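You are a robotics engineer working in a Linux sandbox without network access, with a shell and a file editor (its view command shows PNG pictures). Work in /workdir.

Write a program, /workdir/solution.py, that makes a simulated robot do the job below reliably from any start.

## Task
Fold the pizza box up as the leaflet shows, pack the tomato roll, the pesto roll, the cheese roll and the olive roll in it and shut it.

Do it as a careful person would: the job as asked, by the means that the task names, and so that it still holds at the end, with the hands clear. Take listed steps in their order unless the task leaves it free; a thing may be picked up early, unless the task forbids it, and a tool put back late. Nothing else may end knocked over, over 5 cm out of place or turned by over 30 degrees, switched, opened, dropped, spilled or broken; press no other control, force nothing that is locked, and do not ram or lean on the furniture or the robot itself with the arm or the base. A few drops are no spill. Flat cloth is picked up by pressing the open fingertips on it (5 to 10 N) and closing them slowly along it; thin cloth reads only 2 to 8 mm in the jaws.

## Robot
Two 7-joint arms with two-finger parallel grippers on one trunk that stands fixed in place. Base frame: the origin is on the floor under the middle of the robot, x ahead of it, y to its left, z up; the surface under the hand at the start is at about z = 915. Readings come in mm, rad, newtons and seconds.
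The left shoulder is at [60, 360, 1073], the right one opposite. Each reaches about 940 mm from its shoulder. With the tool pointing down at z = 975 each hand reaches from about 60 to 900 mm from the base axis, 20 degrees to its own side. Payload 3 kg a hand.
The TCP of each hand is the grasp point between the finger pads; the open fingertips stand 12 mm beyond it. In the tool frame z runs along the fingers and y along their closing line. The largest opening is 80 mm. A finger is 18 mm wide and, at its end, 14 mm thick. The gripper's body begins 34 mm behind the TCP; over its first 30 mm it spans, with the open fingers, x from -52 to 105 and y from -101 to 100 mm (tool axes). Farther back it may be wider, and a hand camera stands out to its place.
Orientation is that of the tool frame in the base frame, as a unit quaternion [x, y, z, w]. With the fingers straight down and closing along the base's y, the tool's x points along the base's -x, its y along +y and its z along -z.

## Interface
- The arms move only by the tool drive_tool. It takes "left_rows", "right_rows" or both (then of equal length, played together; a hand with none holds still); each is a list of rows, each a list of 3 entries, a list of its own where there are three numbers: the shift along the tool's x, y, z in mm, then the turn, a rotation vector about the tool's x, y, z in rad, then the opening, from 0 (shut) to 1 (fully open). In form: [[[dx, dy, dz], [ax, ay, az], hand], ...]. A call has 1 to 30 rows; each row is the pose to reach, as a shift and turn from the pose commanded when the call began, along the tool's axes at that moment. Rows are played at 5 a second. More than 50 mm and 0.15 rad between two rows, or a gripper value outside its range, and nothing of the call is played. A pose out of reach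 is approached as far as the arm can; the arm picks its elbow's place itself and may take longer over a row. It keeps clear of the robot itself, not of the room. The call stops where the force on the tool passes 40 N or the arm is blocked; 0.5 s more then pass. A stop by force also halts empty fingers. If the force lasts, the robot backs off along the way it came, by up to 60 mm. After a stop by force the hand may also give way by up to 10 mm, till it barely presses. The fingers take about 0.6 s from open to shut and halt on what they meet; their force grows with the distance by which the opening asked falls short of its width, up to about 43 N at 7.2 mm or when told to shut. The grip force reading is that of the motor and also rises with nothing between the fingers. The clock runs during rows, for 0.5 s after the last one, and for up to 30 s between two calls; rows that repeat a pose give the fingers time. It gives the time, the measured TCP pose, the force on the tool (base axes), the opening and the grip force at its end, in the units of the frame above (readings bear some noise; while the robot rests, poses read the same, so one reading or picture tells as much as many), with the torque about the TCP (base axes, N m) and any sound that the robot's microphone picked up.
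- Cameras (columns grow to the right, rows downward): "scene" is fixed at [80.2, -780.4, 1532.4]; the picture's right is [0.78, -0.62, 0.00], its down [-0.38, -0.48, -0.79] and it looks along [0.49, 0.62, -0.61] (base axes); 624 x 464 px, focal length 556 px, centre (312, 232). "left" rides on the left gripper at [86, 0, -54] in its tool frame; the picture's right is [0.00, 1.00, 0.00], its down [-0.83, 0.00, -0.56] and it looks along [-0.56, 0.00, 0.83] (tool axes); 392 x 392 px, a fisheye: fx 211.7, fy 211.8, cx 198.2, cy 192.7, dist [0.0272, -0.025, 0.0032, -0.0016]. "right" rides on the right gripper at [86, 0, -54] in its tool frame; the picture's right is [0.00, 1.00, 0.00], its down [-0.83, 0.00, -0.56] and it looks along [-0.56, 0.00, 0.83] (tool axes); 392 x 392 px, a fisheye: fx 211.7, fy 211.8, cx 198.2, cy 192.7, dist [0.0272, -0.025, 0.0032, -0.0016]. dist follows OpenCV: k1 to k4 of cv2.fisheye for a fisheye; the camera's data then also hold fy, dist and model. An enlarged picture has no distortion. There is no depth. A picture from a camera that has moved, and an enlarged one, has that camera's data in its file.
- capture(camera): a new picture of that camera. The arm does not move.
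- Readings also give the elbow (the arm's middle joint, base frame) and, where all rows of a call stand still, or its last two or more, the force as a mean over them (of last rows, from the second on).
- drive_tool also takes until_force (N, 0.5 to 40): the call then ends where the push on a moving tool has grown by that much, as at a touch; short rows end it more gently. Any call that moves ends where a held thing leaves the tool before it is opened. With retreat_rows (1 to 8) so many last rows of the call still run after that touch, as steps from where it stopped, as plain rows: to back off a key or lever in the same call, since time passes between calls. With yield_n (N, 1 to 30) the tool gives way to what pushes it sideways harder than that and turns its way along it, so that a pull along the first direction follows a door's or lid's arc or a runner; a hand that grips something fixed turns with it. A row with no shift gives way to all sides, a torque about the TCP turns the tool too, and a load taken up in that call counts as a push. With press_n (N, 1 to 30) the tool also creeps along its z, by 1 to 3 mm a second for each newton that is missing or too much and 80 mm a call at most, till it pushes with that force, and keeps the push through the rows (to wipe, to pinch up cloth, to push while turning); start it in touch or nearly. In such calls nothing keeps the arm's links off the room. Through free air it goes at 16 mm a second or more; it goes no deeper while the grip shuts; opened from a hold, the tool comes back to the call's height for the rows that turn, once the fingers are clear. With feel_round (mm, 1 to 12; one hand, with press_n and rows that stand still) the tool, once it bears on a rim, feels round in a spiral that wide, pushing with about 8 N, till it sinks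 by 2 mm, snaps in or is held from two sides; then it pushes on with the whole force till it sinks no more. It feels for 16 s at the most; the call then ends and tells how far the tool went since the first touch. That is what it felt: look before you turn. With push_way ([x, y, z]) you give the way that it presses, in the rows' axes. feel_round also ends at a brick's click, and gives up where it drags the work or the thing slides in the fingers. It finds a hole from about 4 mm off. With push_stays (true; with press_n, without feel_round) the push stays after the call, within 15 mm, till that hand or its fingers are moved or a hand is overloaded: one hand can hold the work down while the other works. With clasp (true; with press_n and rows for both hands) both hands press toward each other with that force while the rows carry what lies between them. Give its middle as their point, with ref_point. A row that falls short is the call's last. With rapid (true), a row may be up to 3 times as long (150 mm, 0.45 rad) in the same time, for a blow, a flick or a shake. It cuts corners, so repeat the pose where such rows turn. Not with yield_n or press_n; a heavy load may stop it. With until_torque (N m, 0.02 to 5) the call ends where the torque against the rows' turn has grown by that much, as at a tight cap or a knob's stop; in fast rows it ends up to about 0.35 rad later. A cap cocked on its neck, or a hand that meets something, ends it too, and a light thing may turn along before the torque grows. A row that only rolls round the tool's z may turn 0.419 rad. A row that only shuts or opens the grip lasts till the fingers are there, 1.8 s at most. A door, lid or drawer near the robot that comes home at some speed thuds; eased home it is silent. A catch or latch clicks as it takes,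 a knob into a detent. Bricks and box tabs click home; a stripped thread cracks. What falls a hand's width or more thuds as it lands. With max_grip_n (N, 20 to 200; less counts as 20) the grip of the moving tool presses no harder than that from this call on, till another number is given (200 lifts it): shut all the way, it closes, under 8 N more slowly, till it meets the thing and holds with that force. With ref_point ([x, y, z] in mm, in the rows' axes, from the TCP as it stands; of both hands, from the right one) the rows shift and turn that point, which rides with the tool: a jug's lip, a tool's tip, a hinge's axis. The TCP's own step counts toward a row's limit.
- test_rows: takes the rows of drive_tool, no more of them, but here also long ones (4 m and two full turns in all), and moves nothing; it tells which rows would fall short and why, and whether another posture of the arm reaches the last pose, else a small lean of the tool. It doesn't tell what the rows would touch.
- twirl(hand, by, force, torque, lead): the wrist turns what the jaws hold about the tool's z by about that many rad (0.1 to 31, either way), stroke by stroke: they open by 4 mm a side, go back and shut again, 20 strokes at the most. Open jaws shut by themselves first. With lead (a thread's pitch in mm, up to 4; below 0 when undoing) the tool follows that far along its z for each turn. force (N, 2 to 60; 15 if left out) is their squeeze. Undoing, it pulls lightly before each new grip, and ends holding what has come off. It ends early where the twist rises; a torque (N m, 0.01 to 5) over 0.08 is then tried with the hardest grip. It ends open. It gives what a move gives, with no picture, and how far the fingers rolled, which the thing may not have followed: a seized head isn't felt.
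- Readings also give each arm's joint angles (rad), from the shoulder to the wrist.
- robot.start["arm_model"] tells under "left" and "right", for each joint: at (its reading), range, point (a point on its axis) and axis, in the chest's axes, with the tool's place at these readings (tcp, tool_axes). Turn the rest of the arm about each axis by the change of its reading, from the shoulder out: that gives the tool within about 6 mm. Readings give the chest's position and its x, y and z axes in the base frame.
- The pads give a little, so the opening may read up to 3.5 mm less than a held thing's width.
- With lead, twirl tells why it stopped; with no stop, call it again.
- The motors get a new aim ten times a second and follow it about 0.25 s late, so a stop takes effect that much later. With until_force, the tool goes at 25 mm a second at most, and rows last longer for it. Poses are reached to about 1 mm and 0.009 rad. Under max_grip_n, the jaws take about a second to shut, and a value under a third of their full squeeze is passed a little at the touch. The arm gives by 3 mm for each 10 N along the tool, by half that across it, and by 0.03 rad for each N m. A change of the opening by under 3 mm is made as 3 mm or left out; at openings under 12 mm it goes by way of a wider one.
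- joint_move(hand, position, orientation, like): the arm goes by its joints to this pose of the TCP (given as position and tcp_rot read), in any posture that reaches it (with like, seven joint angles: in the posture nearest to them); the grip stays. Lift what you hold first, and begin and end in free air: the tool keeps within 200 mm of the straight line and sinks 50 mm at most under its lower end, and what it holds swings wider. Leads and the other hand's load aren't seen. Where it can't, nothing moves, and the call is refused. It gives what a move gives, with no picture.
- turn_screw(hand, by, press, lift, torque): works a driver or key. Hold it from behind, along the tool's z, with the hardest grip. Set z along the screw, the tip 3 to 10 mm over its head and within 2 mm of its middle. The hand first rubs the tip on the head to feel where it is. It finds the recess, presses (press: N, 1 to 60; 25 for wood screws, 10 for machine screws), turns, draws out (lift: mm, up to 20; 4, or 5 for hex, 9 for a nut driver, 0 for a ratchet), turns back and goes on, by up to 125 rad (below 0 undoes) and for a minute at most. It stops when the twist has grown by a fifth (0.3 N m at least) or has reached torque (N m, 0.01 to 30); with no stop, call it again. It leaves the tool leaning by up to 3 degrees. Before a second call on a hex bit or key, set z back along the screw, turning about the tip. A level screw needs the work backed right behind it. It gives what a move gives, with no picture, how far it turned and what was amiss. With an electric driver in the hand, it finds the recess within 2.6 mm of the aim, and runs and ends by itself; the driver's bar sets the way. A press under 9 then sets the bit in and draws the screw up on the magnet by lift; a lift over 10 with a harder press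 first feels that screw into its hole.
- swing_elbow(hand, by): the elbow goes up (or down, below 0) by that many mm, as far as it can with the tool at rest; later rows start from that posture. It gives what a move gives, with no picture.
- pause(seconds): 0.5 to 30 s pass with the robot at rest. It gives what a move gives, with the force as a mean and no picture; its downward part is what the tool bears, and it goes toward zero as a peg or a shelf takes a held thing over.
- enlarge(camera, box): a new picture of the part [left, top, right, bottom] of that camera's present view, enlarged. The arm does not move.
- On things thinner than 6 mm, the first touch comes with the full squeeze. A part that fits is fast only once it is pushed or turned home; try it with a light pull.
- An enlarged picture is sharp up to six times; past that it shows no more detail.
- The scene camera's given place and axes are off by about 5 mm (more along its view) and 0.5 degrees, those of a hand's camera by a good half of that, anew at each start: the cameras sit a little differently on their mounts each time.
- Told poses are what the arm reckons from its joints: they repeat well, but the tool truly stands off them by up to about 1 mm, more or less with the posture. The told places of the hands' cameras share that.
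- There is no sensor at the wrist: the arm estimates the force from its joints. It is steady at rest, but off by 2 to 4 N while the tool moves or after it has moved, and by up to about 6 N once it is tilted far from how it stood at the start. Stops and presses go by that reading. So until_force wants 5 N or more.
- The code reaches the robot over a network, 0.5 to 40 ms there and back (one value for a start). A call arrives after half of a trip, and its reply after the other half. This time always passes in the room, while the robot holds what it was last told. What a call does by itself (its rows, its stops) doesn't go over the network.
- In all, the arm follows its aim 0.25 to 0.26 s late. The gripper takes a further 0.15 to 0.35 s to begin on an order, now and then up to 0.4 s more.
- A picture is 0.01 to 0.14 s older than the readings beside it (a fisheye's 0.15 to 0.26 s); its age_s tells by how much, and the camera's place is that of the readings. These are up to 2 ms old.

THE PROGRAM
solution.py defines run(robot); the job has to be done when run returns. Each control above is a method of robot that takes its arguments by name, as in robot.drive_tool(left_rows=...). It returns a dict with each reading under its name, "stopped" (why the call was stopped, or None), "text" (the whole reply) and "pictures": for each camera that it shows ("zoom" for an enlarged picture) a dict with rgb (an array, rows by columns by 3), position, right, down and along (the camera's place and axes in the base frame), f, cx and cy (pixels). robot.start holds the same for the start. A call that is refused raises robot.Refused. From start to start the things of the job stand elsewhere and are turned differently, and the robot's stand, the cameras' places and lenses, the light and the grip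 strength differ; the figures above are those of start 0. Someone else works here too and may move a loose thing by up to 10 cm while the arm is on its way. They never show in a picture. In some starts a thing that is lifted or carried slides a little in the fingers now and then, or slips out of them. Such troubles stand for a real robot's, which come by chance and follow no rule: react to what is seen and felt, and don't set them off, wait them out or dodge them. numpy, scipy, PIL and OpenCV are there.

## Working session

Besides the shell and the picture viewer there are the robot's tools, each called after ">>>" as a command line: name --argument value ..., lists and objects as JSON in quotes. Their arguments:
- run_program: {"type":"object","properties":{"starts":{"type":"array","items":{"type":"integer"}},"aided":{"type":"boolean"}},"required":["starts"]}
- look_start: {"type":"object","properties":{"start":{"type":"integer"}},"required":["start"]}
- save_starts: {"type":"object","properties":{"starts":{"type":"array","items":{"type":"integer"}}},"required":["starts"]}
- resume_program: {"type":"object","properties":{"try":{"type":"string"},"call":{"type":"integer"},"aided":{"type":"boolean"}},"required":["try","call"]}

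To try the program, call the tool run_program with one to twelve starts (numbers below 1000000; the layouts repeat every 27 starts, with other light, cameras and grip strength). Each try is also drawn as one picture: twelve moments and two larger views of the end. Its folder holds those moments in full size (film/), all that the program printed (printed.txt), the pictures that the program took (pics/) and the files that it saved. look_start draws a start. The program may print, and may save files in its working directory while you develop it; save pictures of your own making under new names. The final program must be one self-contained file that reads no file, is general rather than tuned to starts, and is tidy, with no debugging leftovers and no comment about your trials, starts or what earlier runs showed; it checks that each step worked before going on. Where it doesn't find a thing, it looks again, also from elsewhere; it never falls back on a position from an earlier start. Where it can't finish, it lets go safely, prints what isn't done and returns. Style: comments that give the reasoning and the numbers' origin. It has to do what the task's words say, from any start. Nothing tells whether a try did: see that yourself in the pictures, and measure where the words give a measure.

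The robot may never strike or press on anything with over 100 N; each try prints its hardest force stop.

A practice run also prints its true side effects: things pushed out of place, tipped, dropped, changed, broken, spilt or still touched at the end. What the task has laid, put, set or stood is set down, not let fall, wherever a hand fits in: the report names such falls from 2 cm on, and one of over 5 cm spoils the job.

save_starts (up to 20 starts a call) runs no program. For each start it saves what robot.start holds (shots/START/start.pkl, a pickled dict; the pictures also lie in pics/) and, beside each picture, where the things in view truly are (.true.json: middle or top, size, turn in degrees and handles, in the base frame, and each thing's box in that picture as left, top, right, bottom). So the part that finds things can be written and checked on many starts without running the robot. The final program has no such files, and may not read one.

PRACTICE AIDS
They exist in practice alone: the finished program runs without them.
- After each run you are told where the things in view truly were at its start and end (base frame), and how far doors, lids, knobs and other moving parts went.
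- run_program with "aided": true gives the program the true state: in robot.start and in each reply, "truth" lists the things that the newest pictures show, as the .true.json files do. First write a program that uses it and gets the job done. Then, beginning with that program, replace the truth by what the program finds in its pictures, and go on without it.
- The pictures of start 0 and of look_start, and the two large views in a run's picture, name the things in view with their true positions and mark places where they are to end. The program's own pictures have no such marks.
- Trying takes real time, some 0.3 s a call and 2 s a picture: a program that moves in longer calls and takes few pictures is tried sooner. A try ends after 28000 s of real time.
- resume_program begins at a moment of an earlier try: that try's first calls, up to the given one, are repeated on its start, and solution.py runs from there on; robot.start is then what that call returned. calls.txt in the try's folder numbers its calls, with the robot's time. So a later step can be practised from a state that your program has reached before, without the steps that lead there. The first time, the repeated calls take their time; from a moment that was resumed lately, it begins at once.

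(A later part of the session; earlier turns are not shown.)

>>> run_program --starts '[60,65,62,55,57,66,42,58]' --aided true

```text
start 60: the program ran to its end; ended at 749 s after 410 calls; force stops 0; side effects: none; picture: runs/086_start60/film.png
truly, at the start (base frame, mm): pizza box middle [534.0, -223.0, 916.0], turned 176.0 degrees; tomato roll middle [368.0, 130.0, 929.0], turned -180.0 degrees; pizza box inside top [534.0, -224.0, 918.0], turned 176.0 degrees; pesto roll middle [452.0, 131.0, 929.0], turned -110.0 degrees; cheese roll middle [368.0, 214.0, 929.0], turned -40.0 degrees; olive roll middle [452.0, 215.0, 929.0], turned 30.0 degrees; pizza box left side middle [644.0, -231.0, 916.0], turned to 0.0 degrees (shut 90.0, open 0.0); pizza box leaflet middle [811.0, -263.0, 1048.0], turned -99.0 degrees; pizza box left back ear middle [635.0, -346.0, 916.0], turned to 0.0 degrees (shut 90.0, open 0.0); pizza box back wall middle [525.0, -338.0, 916.0], turned to -0.0 degrees (shut 90.0, open 0.0); pizza box left front ear middle [653.0, -114.0, 916.0], turned to -0.0 degrees (shut 90.0, open 0.0); kettle lid middle [711.0, 529.0, 1130.0], turned to -0.0 degrees (shut 0.0, open 82.0); toaster lever middle [686.0, 90.0, 1041.0], slid to -0.0 (shut 0.0, open 76.0); pizza box front wall middle [542.0, -107.0, 916.0], turned to -0.0 degrees (shut 90.0, open 0.0); pizza box wall top middle [544.0, -80.0, 916.0], turned to -0.0 degrees (shut 90.0, open 0.0); kitchen scale tare button middle [576.0, 227.0, 934.0], slid to -0.0 (shut 0.0, open 2.0)
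truly, at the end (base frame, mm): pizza box inside top [379.0, -207.0, 918.0], turned -180.0 degrees; olive roll middle [347.0, -171.0, 928.0], turned 75.0 degrees; pizza box wall top middle [379.0, -116.0, 965.0], turned to 87.9 degrees (shut 90.0, open 0.0); pizza box front wall middle [379.0, -113.0, 941.0], turned to 89.4 degrees (shut 90.0, open 0.0); pizza box inner wall middle [379.0, -120.0, 941.0], turned to 91.3 degrees (shut 90.0, open 0.0); pizza box lid middle [379.0, -212.0, 963.0], turned to 93.8 degrees (shut 90.0, open 0.0); pizza box right lid wing middle [296.0, -209.0, 944.0], turned to 89.3 degrees (shut 90.0, open 0.0); pizza box right side middle [292.0, -205.0, 941.0], turned to 89.4 degrees (shut 90.0, open 0.0); pizza box back wall middle [379.0, -298.0, 941.0], turned to 87.5 degrees (shut 90.0, open 0.0); pizza box left side middle [465.0, -205.0, 941.0], turned to 89.4 degrees (shut 90.0, open 0.0); toaster browning dial middle [577.0, 60.0, 953.0], turned to 100.0 degrees (shut 0.0, open 250.0); small baking tin middle [410.0, 172.0, 920.0], turned -180.0 degrees; toaster cancel button middle [580.0, 120.0, 953.0], slid to -0.0 (shut 0.0, open 2.0); toaster lever middle [686.0, 90.0, 1041.0], slid to -0.0 (shut 0.0, open 76.0); kitchen scale tare button middle [576.0, 227.0, 934.0], slid to -0.0 (shut 0.0, open 2.0); toaster middle [717.0, 90.0, 1010.0], turned -90.0 degrees
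truly, parts that move: pizza box left side turns from 90 (shut) to 0 (open) degrees: 0 at the start, 0 to 136.8 on the way, 89.4 at the end; pizza box left back ear turns from 90 (shut) to 0 (open) degrees: 0 at the start, -3.3 to 151.3 on the way, 89.5 at the end; pizza box back wall turns from 90 (shut) to 0 (open) degrees: -0 at the start, -2.7 to 90.5 on the way, 87.5 at the end; pizza box left front ear turns from 90 (shut) to 0 (open) degrees: -0 at the start, -3.2 to 128.8 on the way, 89.6 at the end; kettle lid turns from 0 (shut) to 82 (open) degrees: -0 at the start, -0 to -0 on the way, -0 at the end; toaster lever slides from 0 (shut) to 76 (open) mm: -0 at the start, -0 to -0 on the way, -0 at the end; pizza box front wall turns from 90 (shut) to 0 (open) degrees: -0 at the start, -0.1 to 90.6 on the way, 89.4 at the end; pizza box wall top turns from 90 (shut) to 0 (open) degrees: -0 at the start, -0 to 98.1 on the way, 87.9 at the end
pack the pesto roll: the roll is no longer where it was
The box is folded, packed and shut.

start 65: the program ran to its end; ended at 771 s after 412 calls; force stops 0; side effects: none; picture: runs/086_start65/film.png
truly, at the start (base frame, mm): pizza box middle [605.0, -180.0, 916.0], turned -166.0 degrees; tomato roll middle [585.0, 200.0, 929.0], turned -109.0 degrees; pizza box inside top [605.0, -182.0, 918.0], turned -166.0 degrees; pesto roll middle [612.0, 279.0, 929.0], turned -39.0 degrees; cheese roll middle [506.0, 227.0, 929.0], turned 31.0 degrees; olive roll middle [533.0, 306.0, 929.0], turned 101.0 degrees; small baking tin middle [559.0, 253.0, 920.0], turned -109.0 degrees; pizza box right front ear middle [469.0, -92.0, 916.0], turned to -0.0 degrees (shut 90.0, open 0.0); pizza box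 right side middle [497.0, -206.0, 916.0], turned to 0.0 degrees (shut 90.0, open 0.0); kitchen scale tare button middle [726.0, 327.0, 934.0], slid to -0.0 (shut 0.0, open 2.0); pizza box front wall middle [577.0, -68.0, 916.0], turned to -0.0 degrees (shut 90.0, open 0.0); toaster lever middle [836.0, 190.0, 1041.0], slid to -0.0 (shut 0.0, open 76.0); toaster browning dial middle [727.0, 160.0, 953.0], turned to 100.0 degrees (shut 0.0, open 250.0); pizza box wall top middle [571.0, -41.0, 916.0], turned to -0.0 degrees (shut 90.0, open 0.0); pizza box inner wall middle [564.0, -15.0, 916.0], turned to 0.0 degrees (shut 90.0, open 0.0); pizza box right back ear middle [525.0, -318.0, 916.0], turned to 0.0 degrees (shut 90.0, open 0.0)
truly, at the end (base frame, mm): pizza box middle [541.0, -111.0, 916.0], turned -179.0 degrees; pizza box inside top [541.0, -113.0, 918.0], turned -179.0 degrees; olive roll middle [506.0, -79.0, 928.0], turned 146.0 degrees; pizza box lid middle [541.0, -119.0, 963.0], turned to 93.4 degrees (shut 90.0, open 0.0); pizza box right lid wing middle [459.0, -117.0, 944.0], turned to 89.1 degrees (shut 90.0, open 0.0); pizza box right side middle [454.0, -113.0, 941.0], turned to 89.3 degrees (shut 90.0, open 0.0); pizza box back wall middle [543.0, -204.0, 941.0], turned to 87.4 degrees (shut 90.0, open 0.0); pizza box wall top middle [539.0, -23.0, 965.0], turned to 87.4 degrees (shut 90.0, open 0.0); pizza box inner wall middle [539.0, -27.0, 941.0], turned to 91.7 degrees (shut 90.0, open 0.0); pizza box left side middle [628.0, -110.0, 941.0], turned to 89.4 degrees (shut 90.0, open 0.0); pizza box front wall middle [539.0, -20.0, 941.0], turned to 89.4 degrees (shut 90.0, open 0.0); small baking tin middle [559.0, 253.0, 920.0], turned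 -109.0 degrees; kitchen scale tare button middle [726.0, 327.0, 934.0], slid to -0.0 (shut 0.0, open 2.0); dishwasher heat dry button middle [448.0, -267.0, 803.0], slid to -0.0 (shut 0.0, open 2.0); dishwasher normal button middle [448.0, -331.0, 803.0], slid to -0.0 (shut 0.0, open 2.0); dishwasher quick button middle [448.0, -353.0, 803.0], slid to -0.0 (shut 0.0, open 2.0)
truly, parts that move: pizza box right front ear turns from 90 (shut) to 0 (open) degrees: -0 at the start, -0 to 126.1 on the way, 89.6 at the end; pizza box right side turns from 90 (shut) to 0 (open) degrees: 0 at the start, -0.4 to 100.5 on the way, 89.3 at the end; kitchen scale tare button slides from 0 (shut) to 2 (open) mm: -0 at the start, -0 to -0 on the way, -0 at the end; pizza box front wall turns from 90 (shut) to 0 (open) degrees: -0 at the start, -0 to 90.6 on the way, 89.4 at the end; toaster lever slides from 0 (shut) to 76 (open) mm: -0 at the start, -0 to -0 on the way, -0 at the end; toaster browning dial turns from 0 (shut) to 250 (open) degrees: 100 at the start, 100 to 100 on the way, 100 at the end; pizza box wall top turns from 90 (shut) to 0 (open) degrees: -0 at the start, -0 to 98.2 on the way, 87.4 at the end; pizza box inner wall turns from 90 (shut) to 0 (open) degrees: 0 at the start, 0 to 109.3 on the way, 91.7 at the end
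The box is folded, packed and shut.

start 62: the program ran to its end; ended at 768 s after 414 calls; force stops 0; side effects: none; picture: runs/086_start62/film.png
truly, at the start (base frame, mm): pizza box middle [728.0, -338.0, 916.0], turned -165.0 degrees; tomato roll middle [745.0, -30.0, 929.0], turned -95.0 degrees; pizza box inside top [729.0, -340.0, 918.0], turned -165.0 degrees; pesto roll middle [752.0, 54.0, 929.0], turned -25.0 degrees; cheese roll middle [661.0, -23.0, 929.0], turned 45.0 degrees; olive roll middle [668.0, 61.0, 929.0], turned 115.0 degrees; pizza box right front ear middle [591.0, -253.0, 916.0], turned to -0.0 degrees (shut 90.0, open 0.0); pizza box right side middle [621.0, -367.0, 916.0], turned to 0.0 degrees (shut 90.0, open 0.0); pizza box wall top middle [691.0, -200.0, 916.0], turned to -0.0 degrees (shut 90.0, open 0.0); pizza box inner wall middle [684.0, -174.0, 916.0], turned to 0.0 degrees (shut 90.0, open 0.0); pizza box front wall middle [698.0, -226.0, 916.0], turned to -0.0 degrees (shut 90.0, open 0.0); small baking tin middle [706.0, 16.0, 920.0], turned -95.0 degrees; pizza box right back ear middle [652.0, -478.0, 916.0], turned to 0.0 degrees (shut 90.0, open 0.0); pizza box left front ear middle [804.0, -196.0, 916.0], turned to -0.0 degrees (shut 90.0, open 0.0); pizza box back wall middle [758.0, -450.0, 916.0], turned to -0.0 degrees (shut 90.0, open 0.0)
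truly, at the end (base frame, mm): pizza box middle [691.0, -223.0, 916.0], turned 178.0 degrees; tomato roll middle [724.0, -259.0, 928.0], turned -76.0 degrees; pizza box inside top [691.0, -225.0, 918.0], turned 178.0 degrees; pesto roll middle [661.0, -189.0, 928.0], turned 19.0 degrees; cheese roll middle [659.0, -261.0, 928.0], turned -1.0 degrees; olive roll middle [727.0, -194.0, 928.0], turned 69.0 degrees; pizza box wall top middle [694.0, -134.0, 965.0], turned to 86.0 degrees (shut 90.0, open 0.0); pizza box front wall middle [694.0, -131.0, 941.0], turned to 89.4 degrees (shut 90.0, open 0.0); pizza box inner wall middle [694.0, -138.0, 941.0], turned to 93.1 degrees (shut 90.0, open 0.0); small baking tin middle [706.0, 16.0, 920.0], turned -95.0 degrees; pizza box lid middle [691.0, -230.0, 963.0], turned to 93.5 degrees (shut 90.0, open 0.0); pizza box right lid wing middle [609.0, -224.0, 944.0], turned to 89.9 degrees (shut 90.0, open 0.0); pizza box right side middle [604.0, -220.0, 941.0], turned to 89.4 degrees (shut 90.0, open 0.0); pizza box right back ear middle [628.0, -309.0, 941.0], turned to 89.6 degrees (shut 90.0, open 0.0); pizza box back wall middle [687.0, -316.0, 941.0], turned to 87.4 degrees (shut 90.0, open 0.0); pizza box left back ear middle [747.0, -314.0, 941.0], turned to 89.5 degrees (shut 90.0, open 0.0)
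truly, parts that move: pizza box right front ear turns from 90 (shut) to 0 (open) degrees: -0 at the start, -0 to 122 on the way, 89.6 at the end; pizza box right side turns from 90 (shut) to 0 (open) degrees: 0 at the start, -0.2 to 101 on the way, 89.4 at the end; pizza box wall top turns from 90 (shut) to 0 (open) degrees: -0 at the start, -0.1 to 97.9 on the way, 86 at the end; pizza box inner wall turns from 90 (shut) to 0 (open) degrees: 0 at the start, -0.2 to 110.2 on the way, 93.1 at the end; pizza box front wall turns from 90 (shut) to 0 (open) degrees: -0 at the start, -0 to 90.6 on the way, 89.4 at the end; pizza box right back ear turns from 90 (shut) to 0 (open) degrees: 0 at the start, 0 to 150.5 on the way, 89.6 at the end; pizza box left front ear turns from 90 (shut) to 0 (open) degrees: -0 at the start, -2.1 to 129.9 on the way, 89.6 at the end; pizza box back wall turns from 90 (shut) to 0 (open) degrees: -0 at the start, -4.6 to 90.5 on the way, 87.4 at the end
pack the tomato roll: the roll is no longer where it was
The box is folded, packed and shut.

start 55: the program ran to its end; ended at 740 s after 396 calls; force stops 0; side effects: none; picture: runs/086_start55/film.png
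truly, at the start (base frame, mm): pizza box middle [725.0, -241.0, 916.0], turned -167.0 degrees; tomato roll middle [766.0, 122.0, 929.0], turned -95.0 degrees; pizza box inside top [725.0, -242.0, 918.0], turned -167.0 degrees; pesto roll middle [774.0, 206.0, 929.0], turned -25.0 degrees; cheese roll middle [682.0, 130.0, 929.0], turned 45.0 degrees; olive roll middle [690.0, 213.0, 929.0], turned 115.0 degrees; pizza box right side middle [617.0, -266.0, 916.0], turned to 0.0 degrees (shut 90.0, open 0.0); pizza box right back ear middle [644.0, -378.0, 916.0], turned to 0.0 degrees (shut 90.0, open 0.0); pizza box right front ear middle [591.0, -152.0, 916.0], turned to -0.0 degrees (shut 90.0, open 0.0); small baking tin middle [728.0, 168.0, 920.0], turned -95.0 degrees; pizza box back wall middle [751.0, -353.0, 916.0], turned to -0.0 degrees (shut 90.0, open 0.0); pizza box front wall middle [699.0, -128.0, 916.0], turned to -0.0 degrees (shut 90.0, open 0.0); pizza box wall top middle [692.0, -101.0, 916.0], turned to -0.0 degrees (shut 90.0, open 0.0); pizza box inner wall middle [686.0, -75.0, 916.0], turned to 0.0 degrees (shut 90.0, open 0.0); pizza box left side middle [833.0, -216.0, 916.0], turned to 0.0 degrees (shut 90.0, open 0.0); pizza box right lid wing middle [679.0, -487.0, 916.0], turned to 0.0 degrees (shut 90.0, open 0.0)
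truly, at the end (base frame, mm): pizza box middle [691.0, -83.0, 916.0], turned 179.0 degrees; pizza box inside top [691.0, -85.0, 918.0], turned 179.0 degrees; olive roll middle [724.0, -125.0, 928.0], turned 160.0 degrees; pizza box wall top middle [692.0, 5.0, 965.0], turned to 87.4 degrees (shut 90.0, open 0.0); pizza box front wall middle [692.0, 9.0, 941.0], turned to 89.4 degrees (shut 90.0, open 0.0); pizza box inner wall middle [692.0, 1.0, 941.0], turned to 91.8 degrees (shut 90.0, open 0.0); pizza box lid middle [691.0, -90.0, 963.0], turned to 93.7 degrees (shut 90.0, open 0.0); small baking tin middle [728.0, 168.0, 920.0], turned -95.0 degrees; pizza box right lid wing middle [609.0, -87.0, 944.0], turned to 91.4 degrees (shut 90.0, open 0.0); pizza box right side middle [604.0, -82.0, 941.0], turned to 89.4 degrees (shut 90.0, open 0.0); pizza box back wall middle [690.0, -176.0, 941.0], turned to 87.4 degrees (shut 90.0, open 0.0); pizza box left side middle [778.0, -84.0, 941.0], turned to 89.4 degrees (shut 90.0, open 0.0); toaster browning dial middle [877.0, 110.0, 953.0], turned to 100.0 degrees (shut 0.0, open 250.0); toaster cancel button middle [880.0, 170.0, 953.0], slid to -0.0 (shut 0.0, open 2.0); toaster lever middle [986.0, 140.0, 1041.0], slid to -0.0 (shut 0.0, open 76.0); kitchen scale tare button middle [876.0, 277.0, 934.0], slid to -0.0 (shut 0.0, open 2.0)
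truly, parts that move: pizza box right side turns from 90 (shut) to 0 (open) degrees: 0 at the start, -0.2 to 100 on the way, 89.4 at the end; pizza box right back ear turns from 90 (shut) to 0 (open) degrees: 0 at the start, 0 to 150.8 on the way, 89.5 at the end; pizza box right front ear turns from 90 (shut) to 0 (open) degrees: -0 at the start, -0 to 124.2 on the way, 89.6 at the end; pizza box back wall turns from 90 (shut) to 0 (open) degrees: -0 at the start, -2.7 to 90.5 on the way, 87.4 at the end; pizza box front wall turns from 90 (shut) to 0 (open) degrees: -0 at the start, -0 to 90.7 on the way, 89.4 at the end; pizza box wall top turns from 90 (shut) to 0 (open) degrees: -0 at the start, -0 to 97.8 on the way, 87.4 at the end; pizza box inner wall turns from 90 (shut) to 0 (open) degrees: 0 at the start, -0.1 to 108.7 on the way, 91.8 at the end; pizza box left side turns from 90 (shut) to 0 (open) degrees: 0 at the start, 0 to 134.4 on the way, 89.4 at the end
The box is folded, packed and shut.

start 57: the program ran to its end; ended at 758 s after 403 calls; force stops 0; side effects: none; picture: runs/086_start57/film.png
truly, at the start (base frame, mm): pizza box middle [621.0, -218.0, 916.0], turned -170.0 degrees; tomato roll middle [484.0, 189.0, 929.0], turned 70.0 degrees; pizza box inside top [621.0, -220.0, 918.0], turned -170.0 degrees; pesto roll middle [455.0, 110.0, 929.0], turned 140.0 degrees; cheese roll middle [563.0, 160.0, 929.0], turned -150.0 degrees; olive roll middle [534.0, 81.0, 929.0], turned -80.0 degrees; toaster lever middle [786.0, 90.0, 1041.0], slid to -0.0 (shut 0.0, open 76.0); pizza box right back ear middle [533.0, -351.0, 916.0], turned to 0.0 degrees (shut 90.0, open 0.0); pizza box right side middle [512.0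, -238.0, 916.0], turned to 0.0 degrees (shut 90.0, open 0.0); pizza box back wall middle [641.0, -332.0, 916.0], turned to -0.0 degrees (shut 90.0, open 0.0); toaster cancel button middle [680.0, 120.0, 953.0], slid to -0.0 (shut 0.0, open 2.0); kitchen scale tare button middle [676.0, 227.0, 934.0], slid to -0.0 (shut 0.0, open 2.0); toaster middle [817.0, 90.0, 1010.0], turned -90.0 degrees; pizza box right lid wing middle [562.0, -462.0, 916.0], turned to 0.0 degrees (shut 90.0, open 0.0); toaster browning dial middle [677.0, 60.0, 953.0], turned to 100.0 degrees (shut 0.0, open 250.0); pizza box right front ear middle [491.0, -122.0, 916.0], turned to -0.0 degrees (shut 90.0, open 0.0)
truly, at the end (base frame, mm): pizza box middle [489.0, -194.0, 916.0], turned -179.0 degrees; pizza box inside top [489.0, -196.0, 918.0], turned -179.0 degrees; olive roll middle [457.0, -160.0, 928.0], turned -36.0 degrees; pizza box wall top middle [488.0, -106.0, 965.0], turned to 88.1 degrees (shut 90.0, open 0.0); pizza box front wall middle [488.0, -102.0, 941.0], turned to 89.4 degrees (shut 90.0, open 0.0); pizza box inner wall middle [488.0, -109.0, 941.0], turned to 91.0 degrees (shut 90.0, open 0.0); pizza box lid middle [489.0, -201.0, 963.0], turned to 93.4 degrees (shut 90.0, open 0.0); pizza box right lid wing middle [407.0, -199.0, 944.0], turned to 88.8 degrees (shut 90.0, open 0.0); pizza box right side middle [402.0, -195.0, 941.0], turned to 89.3 degrees (shut 90.0, open 0.0); pizza box back wall middle [490.0, -287.0, 941.0], turned to 87.4 degrees (shut 90.0, open 0.0); small baking tin middle [509.0, 135.0, 920.0], turned 70.0 degrees; pizza box left side middle [576.0, -193.0, 941.0], turned to 89.4 degrees (shut 90.0, open 0.0); toaster browning dial middle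 [677.0, 60.0, 953.0], turned to 100.0 degrees (shut 0.0, open 250.0); toaster cancel button middle [680.0, 120.0, 953.0], slid to -0.0 (shut 0.0, open 2.0); toaster lever middle [786.0, 90.0, 1041.0], slid to -0.0 (shut 0.0, open 76.0); kitchen scale tare button middle [676.0, 227.0, 934.0], slid to -0.0 (shut 0.0, open 2.0)
truly, parts that move: toaster lever slides from 0 (shut) to 76 (open) mm: -0 at the start, -0 to -0 on the way, -0 at the end; pizza box right back ear turns from 90 (shut) to 0 (open) degrees: 0 at the start, 0 to 150.8 on the way, 89.5 at the end; pizza box right side turns from 90 (shut) to 0 (open) degrees: 0 at the start, -0.2 to 100.6 on the way, 89.3 at the end; pizza box back wall turns from 90 (shut) to 0 (open) degrees: -0 at the start, -4.8 to 90.5 on the way, 87.4 at the end; toaster cancel button slides from 0 (shut) to 2 (open) mm: -0 at the start, -0 to -0 on the way, -0 at the end; kitchen scale tare button slides from 0 (shut) to 2 (open) mm: -0 at the start, -0 to -0 on the way, -0 at the end; pizza box right lid wing turns from 90 (shut) to 0 (open) degrees: 0 at the start, 0 to 155.9 on the way, 88.8 at the end; toaster browning dial turns from 0 (shut) to 250 (open) degrees: 100 at the start, 100 to 100 on the way, 100 at the end
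The box is folded, packed and shut.

start 66: the program ran to its end; ended at 740 s after 392 calls; force stops 0; side effects: none; picture: runs/086_start66/film.png
truly, at the start (base frame, mm): pizza box middle [674.0, -289.0, 916.0], turned 157.0 degrees; tomato roll middle [664.0, 23.0, 929.0], turned -177.0 degrees; pizza box inside top [673.0, -290.0, 918.0], turned 157.0 degrees; pesto roll middle [748.0, 27.0, 929.0], turned -107.0 degrees; cheese roll middle [660.0, 107.0, 929.0], turned -37.0 degrees; olive roll middle [744.0, 111.0, 929.0], turned 33.0 degrees; small baking tin middle [704.0, 67.0, 920.0], turned -177.0 degrees; pizza box right side middle [572.0, -246.0, 916.0], turned to -0.0 degrees (shut 90.0, open 0.0); pizza box right back ear middle [527.0, -352.0, 916.0], turned to 0.0 degrees (shut 90.0, open 0.0); pizza box back wall middle [629.0, -395.0, 916.0], turned to -0.0 degrees (shut 90.0, open 0.0); toaster browning dial middle [827.0, 60.0, 953.0], turned to 100.0 degrees (shut 0.0, open 250.0); kitchen scale tare button middle [826.0, 227.0, 934.0], slid to -0.0 (shut 0.0, open 2.0); pizza box right front ear middle [617.0, -138.0, 916.0], turned to -0.0 degrees (shut 90.0, open 0.0); toaster lever middle [936.0, 90.0, 1041.0], slid to -0.0 (shut 0.0, open 76.0); pizza box right lid wing middle [492.0, -461.0, 916.0], turned to 0.0 degrees (shut 90.0, open 0.0); pizza box front wall middle [718.0, -182.0, 916.0], turned to -0.0 degrees (shut 90.0, open 0.0)
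truly, at the end (base frame, mm): pizza box inside top [626.0, -169.0, 918.0], turned -180.0 degrees; olive roll middle [595.0, -135.0, 928.0], turned 74.0 degrees; pizza box lid middle [626.0, -174.0, 963.0], turned to 93.6 degrees (shut 90.0, open 0.0); pizza box right lid wing middle [544.0, -172.0, 944.0], turned to 91.2 degrees (shut 90.0, open 0.0); pizza box right side middle [539.0, -168.0, 941.0], turned to 89.4 degrees (shut 90.0, open 0.0); pizza box back wall middle [626.0, -260.0, 941.0], turned to 87.4 degrees (shut 90.0, open 0.0); pizza box wall top middle [625.0, -79.0, 965.0], turned to 87.1 degrees (shut 90.0, open 0.0); pizza box lid flap middle [625.0, -87.0, 942.0], turned to 86.1 degrees (shut 90.0, open 0.0); pizza box inner wall middle [625.0, -83.0, 941.0], turned to 92.0 degrees (shut 90.0, open 0.0); pizza box left side middle [712.0, -167.0, 941.0], turned to 89.4 degrees (shut 90.0, open 0.0); pizza box front wall middle [625.0, -75.0, 941.0], turned to 89.4 degrees (shut 90.0, open 0.0); small baking tin middle [704.0, 67.0, 920.0], turned -177.0 degrees; kitchen scale tare button middle [826.0, 227.0, 934.0], slid to -0.0 (shut 0.0, open 2.0); toaster browning dial middle [827.0, 60.0, 953.0], turned to 100.0 degrees (shut 0.0, open 250.0)
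truly, parts that move: pizza box right side turns from 90 (shut) to 0 (open) degrees: -0 at the start, -0.1 to 101.7 on the way, 89.4 at the end; pizza box right back ear turns from 90 (shut) to 0 (open) degrees: 0 at the start, 0 to 150.7 on the way, 89.5 at the end; pizza box back wall turns from 90 (shut) to 0 (open) degrees: -0 at the start, -6.3 to 90.5 on the way, 87.4 at the end; toaster browning dial turns from 0 (shut) to 250 (open) degrees: 100 at the start, 100 to 100 on the way, 100 at the end; kitchen scale tare button slides from 0 (shut) to 2 (open) mm: -0 at the start, -0 to -0 on the way, -0 at the end; pizza box right front ear turns from 90 (shut) to 0 (open) degrees: -0 at the start, -0 to 124.5 on the way, 89.6 at the end; toaster lever slides from 0 (shut) to 76 (open) mm: -0 at the start, -0 to -0 on the way, -0 at the end; pizza box right lid wing turns from 90 (shut) to 0 (open) degrees: 0 at the start, -0.2 to 160.1 on the way, 91.2 at the end
The box is folded, packed and shut.

start 42: the program ran to its end; ended at 732 s after 394 calls; force stops 0; side effects: none; picture: runs/086_start42/film.png
truly, at the start (base frame, mm): pizza box middle [666.0, -5.0, 916.0], turned -174.0 degrees; tomato roll middle [723.0, 376.0, 929.0], turned -2.0 degrees; pizza box inside top [666.0, -7.0, 918.0], turned -174.0 degrees; pesto roll middle [639.0, 380.0, 929.0], turned 68.0 degrees; cheese roll middle [719.0, 292.0, 929.0], turned 138.0 degrees; olive roll middle [635.0, 296.0, 929.0], turned -152.0 degrees; pizza box right side middle [556.0, -16.0, 916.0], turned to 0.0 degrees (shut 90.0, open 0.0); pizza box right back ear middle [567.0, -131.0, 916.0], turned to 0.0 degrees (shut 90.0, open 0.0); pizza box right front ear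 middle [544.0, 101.0, 916.0], turned to -0.0 degrees (shut 90.0, open 0.0); pizza box back wall middle [677.0, -121.0, 916.0], turned to -0.0 degrees (shut 90.0, open 0.0); pizza box front wall middle [654.0, 110.0, 916.0], turned to -0.0 degrees (shut 90.0, open 0.0); small baking tin middle [679.0, 336.0, 920.0], turned -2.0 degrees; pizza box wall top middle [652.0, 137.0, 916.0], turned to -0.0 degrees (shut 90.0, open 0.0); pizza box right lid wing middle [588.0, -244.0, 916.0], turned to 0.0 degrees (shut 90.0, open 0.0); pizza box inner wall middle [649.0, 164.0, 916.0], turned to 0.0 degrees (shut 90.0, open 0.0); pizza box left side middle [776.0, 5.0, 916.0], turned to 0.0 degrees (shut 90.0, open 0.0)
truly, at the end (base frame, mm): pizza box middle [637.0, -29.0, 916.0], turned -179.0 degrees; pizza box inside top [637.0, -31.0, 918.0], turned -179.0 degrees; olive roll middle [604.0, 5.0, 928.0], turned -108.0 degrees; pizza box wall top middle [636.0, 59.0, 965.0], turned to 88.2 degrees (shut 90.0, open 0.0); pizza box front wall middle [636.0, 63.0, 941.0], turned to 89.4 degrees (shut 90.0, open 0.0); pizza box inner wall middle [636.0, 55.0, 941.0], turned to 91.0 degrees (shut 90.0, open 0.0); pizza box lid middle [637.0, -36.0, 963.0], turned to 93.6 degrees (shut 90.0, open 0.0); pizza box right lid wing middle [555.0, -35.0, 944.0], turned to 88.6 degrees (shut 90.0, open 0.0); pizza box right side middle [550.0, -31.0, 941.0], turned to 89.4 degrees (shut 90.0, open 0.0); pizza box back wall middle [639.0, -122.0, 941.0], turned to 87.4 degrees (shut 90.0, open 0.0); pizza box left side middle [724.0, -28.0, 941.0], turned to 89.4 degrees (shut 90.0, open 0.0); toaster browning dial middle [827.0, 210.0, 953.0], turned to 100.0 degrees (shut 0.0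, open 250.0); small baking tin middle [679.0, 336.0, 920.0], turned -2.0 degrees; toaster lever middle [936.0, 240.0, 1041.0], slid to -0.0 (shut 0.0, open 76.0); kitchen scale tare button middle [826.0, 377.0, 934.0], slid to -0.0 (shut 0.0, open 2.0); toaster middle [967.0, 240.0, 1010.0], turned -90.0 degrees
truly, parts that move: pizza box right side turns from 90 (shut) to 0 (open) degrees: 0 at the start, -0.7 to 101.1 on the way, 89.4 at the end; pizza box right back ear turns from 90 (shut) to 0 (open) degrees: 0 at the start, 0 to 151.1 on the way, 89.5 at the end; pizza box right front ear turns from 90 (shut) to 0 (open) degrees: -0 at the start, -0 to 123.1 on the way, 89.6 at the end; pizza box back wall turns from 90 (shut) to 0 (open) degrees: -0 at the start, -4.5 to 90.5 on the way, 87.4 at the end; pizza box front wall turns from 90 (shut) to 0 (open) degrees: -0 at the start, -0 to 90.7 on the way, 89.4 at the end; pizza box wall top turns from 90 (shut) to 0 (open) degrees: -0 at the start, -0 to 98.2 on the way, 88.2 at the end; pizza box right lid wing turns from 90 (shut) to 0 (open) degrees: 0 at the start, 0 to 155.2 on the way, 88.6 at the end; pizza box inner wall turns from 90 (shut) to 0 (open) degrees: 0 at the start, -0.1 to 108.1 on the way, 91 at the end
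The box is folded, packed and shut.

start 58: the program ran to its end; ended at 734 s after 391 calls; force stops 0; side effects: none; picture: runs/086_start58/film.png
truly, at the start (base frame, mm): pizza box middle [625.0, -111.0, 916.0], turned -178.0 degrees; tomato roll middle [627.0, 179.0, 929.0], turned -91.0 degrees; pizza box inside top [625.0, -113.0, 918.0], turned -178.0 degrees; pesto roll middle [628.0, 263.0, 929.0], turned -21.0 degrees; cheese roll middle [543.0, 180.0, 929.0], turned 49.0 degrees; olive roll middle [544.0, 264.0, 929.0], turned 119.0 degrees; pizza box right side middle [514.0, -114.0, 916.0], turned to 0.0 degrees (shut 90.0, open 0.0); pizza box right back ear middle [518.0, -230.0, 916.0], turned to 0.0 degrees (shut 90.0, open 0.0); pizza box back wall middle [628.0, -227.0, 916.0], turned to -0.0 degrees (shut 90.0, open 0.0); pizza box right front ear middle [510.0, 3.0, 916.0], turned to -0.0 degrees (shut 90.0, open 0.0); pizza box front wall middle [621.0, 5.0, 916.0], turned to -0.0 degrees (shut 90.0, open 0.0); pizza box wall top middle [620.0, 32.0, 916.0], turned to -0.0 degrees (shut 90.0, open 0.0); pizza box left side middle [735.0, -107.0, 916.0], turned to 0.0 degrees (shut 90.0, open 0.0); pizza box inner wall middle [619.0, 59.0, 916.0], turned to 0.0 degrees (shut 90.0, open 0.0); pizza box left back ear middle [739.0, -222.0, 916.0], turned to 0.0 degrees (shut 90.0, open 0.0); pizza box left front ear middle [731.0, 10.0, 916.0], turned to -0.0 degrees (shut 90.0, open 0.0)
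truly, at the end (base frame, mm): pizza box middle [533.0, -110.0, 916.0], turned 180.0 degrees; pizza box inside top [533.0, -112.0, 918.0], turned 180.0 degrees; olive roll middle [500.0, -77.0, 928.0], turned 162.0 degrees; pizza box lid middle [533.0, -117.0, 963.0], turned to 93.4 degrees (shut 90.0, open 0.0); pizza box right lid wing middle [452.0, -114.0, 944.0], turned to 91.6 degrees (shut 90.0, open 0.0); pizza box right back ear middle [473.0, -198.0, 941.0], turned to 89.5 degrees (shut 90.0, open 0.0); pizza box right side middle [446.0, -110.0, 941.0], turned to 89.3 degrees (shut 90.0, open 0.0); pizza box back wall middle [533.0, -203.0, 941.0], turned to 87.4 degrees (shut 90.0, open 0.0); pizza box wall top middle [533.0, -22.0, 965.0], turned to 88.1 degrees (shut 90.0, open 0.0); pizza box inner wall middle [533.0, -25.0, 941.0], turned to 91.1 degrees (shut 90.0, open 0.0); pizza box left side middle [620.0, -110.0, 941.0], turned to 89.3 degrees (shut 90.0, open 0.0); pizza box front wall middle [533.0, -18.0, 941.0], turned to 89.4 degrees (shut 90.0, open 0.0); small baking tin middle [585.0, 222.0, 920.0], turned -91.0 degrees; kitchen scale tare button middle [726.0, 327.0, 934.0], slid to -0.0 (shut 0.0, open 2.0); dishwasher heat dry button middle [448.0, -267.0, 803.0], slid to -0.0 (shut 0.0, open 2.0); toaster browning dial middle [727.0, 160.0, 953.0], turned to 100.0 degrees (shut 0.0, open 250.0)
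truly, parts that move: pizza box right side turns from 90 (shut) to 0 (open) degrees: 0 at the start, 0 to 100.2 on the way, 89.3 at the end; pizza box right back ear turns from 90 (shut) to 0 (open) degrees: 0 at the start, 0 to 151.9 on the way, 89.5 at the end; pizza box back wall turns from 90 (shut) to 0 (open) degrees: -0 at the start, -2.7 to 90.5 on the way, 87.4 at the end; pizza box right front ear turns from 90 (shut) to 0 (open) degrees: -0 at the start, -0 to 125.8 on the way, 89.6 at the end; pizza box front wall turns from 90 (shut) to 0 (open) degrees: -0 at the start, -0.1 to 90.6 on the way, 89.4 at the end; pizza box wall top turns from 90 (shut) to 0 (open) degrees: -0 at the start, -0.2 to 97.9 on the way, 88.1 at the end; pizza box left side turns from 90 (shut) to 0 (open) degrees: 0 at the start, 0 to 135.6 on the way, 89.3 at the end; pizza box inner wall turns from 90 (shut) to 0 (open) degrees: 0 at the start, -0.2 to 109.1 on the way, 91.1 at the end
pack the pesto roll: the roll is no longer where it was
The box is folded, packed and shut.
```

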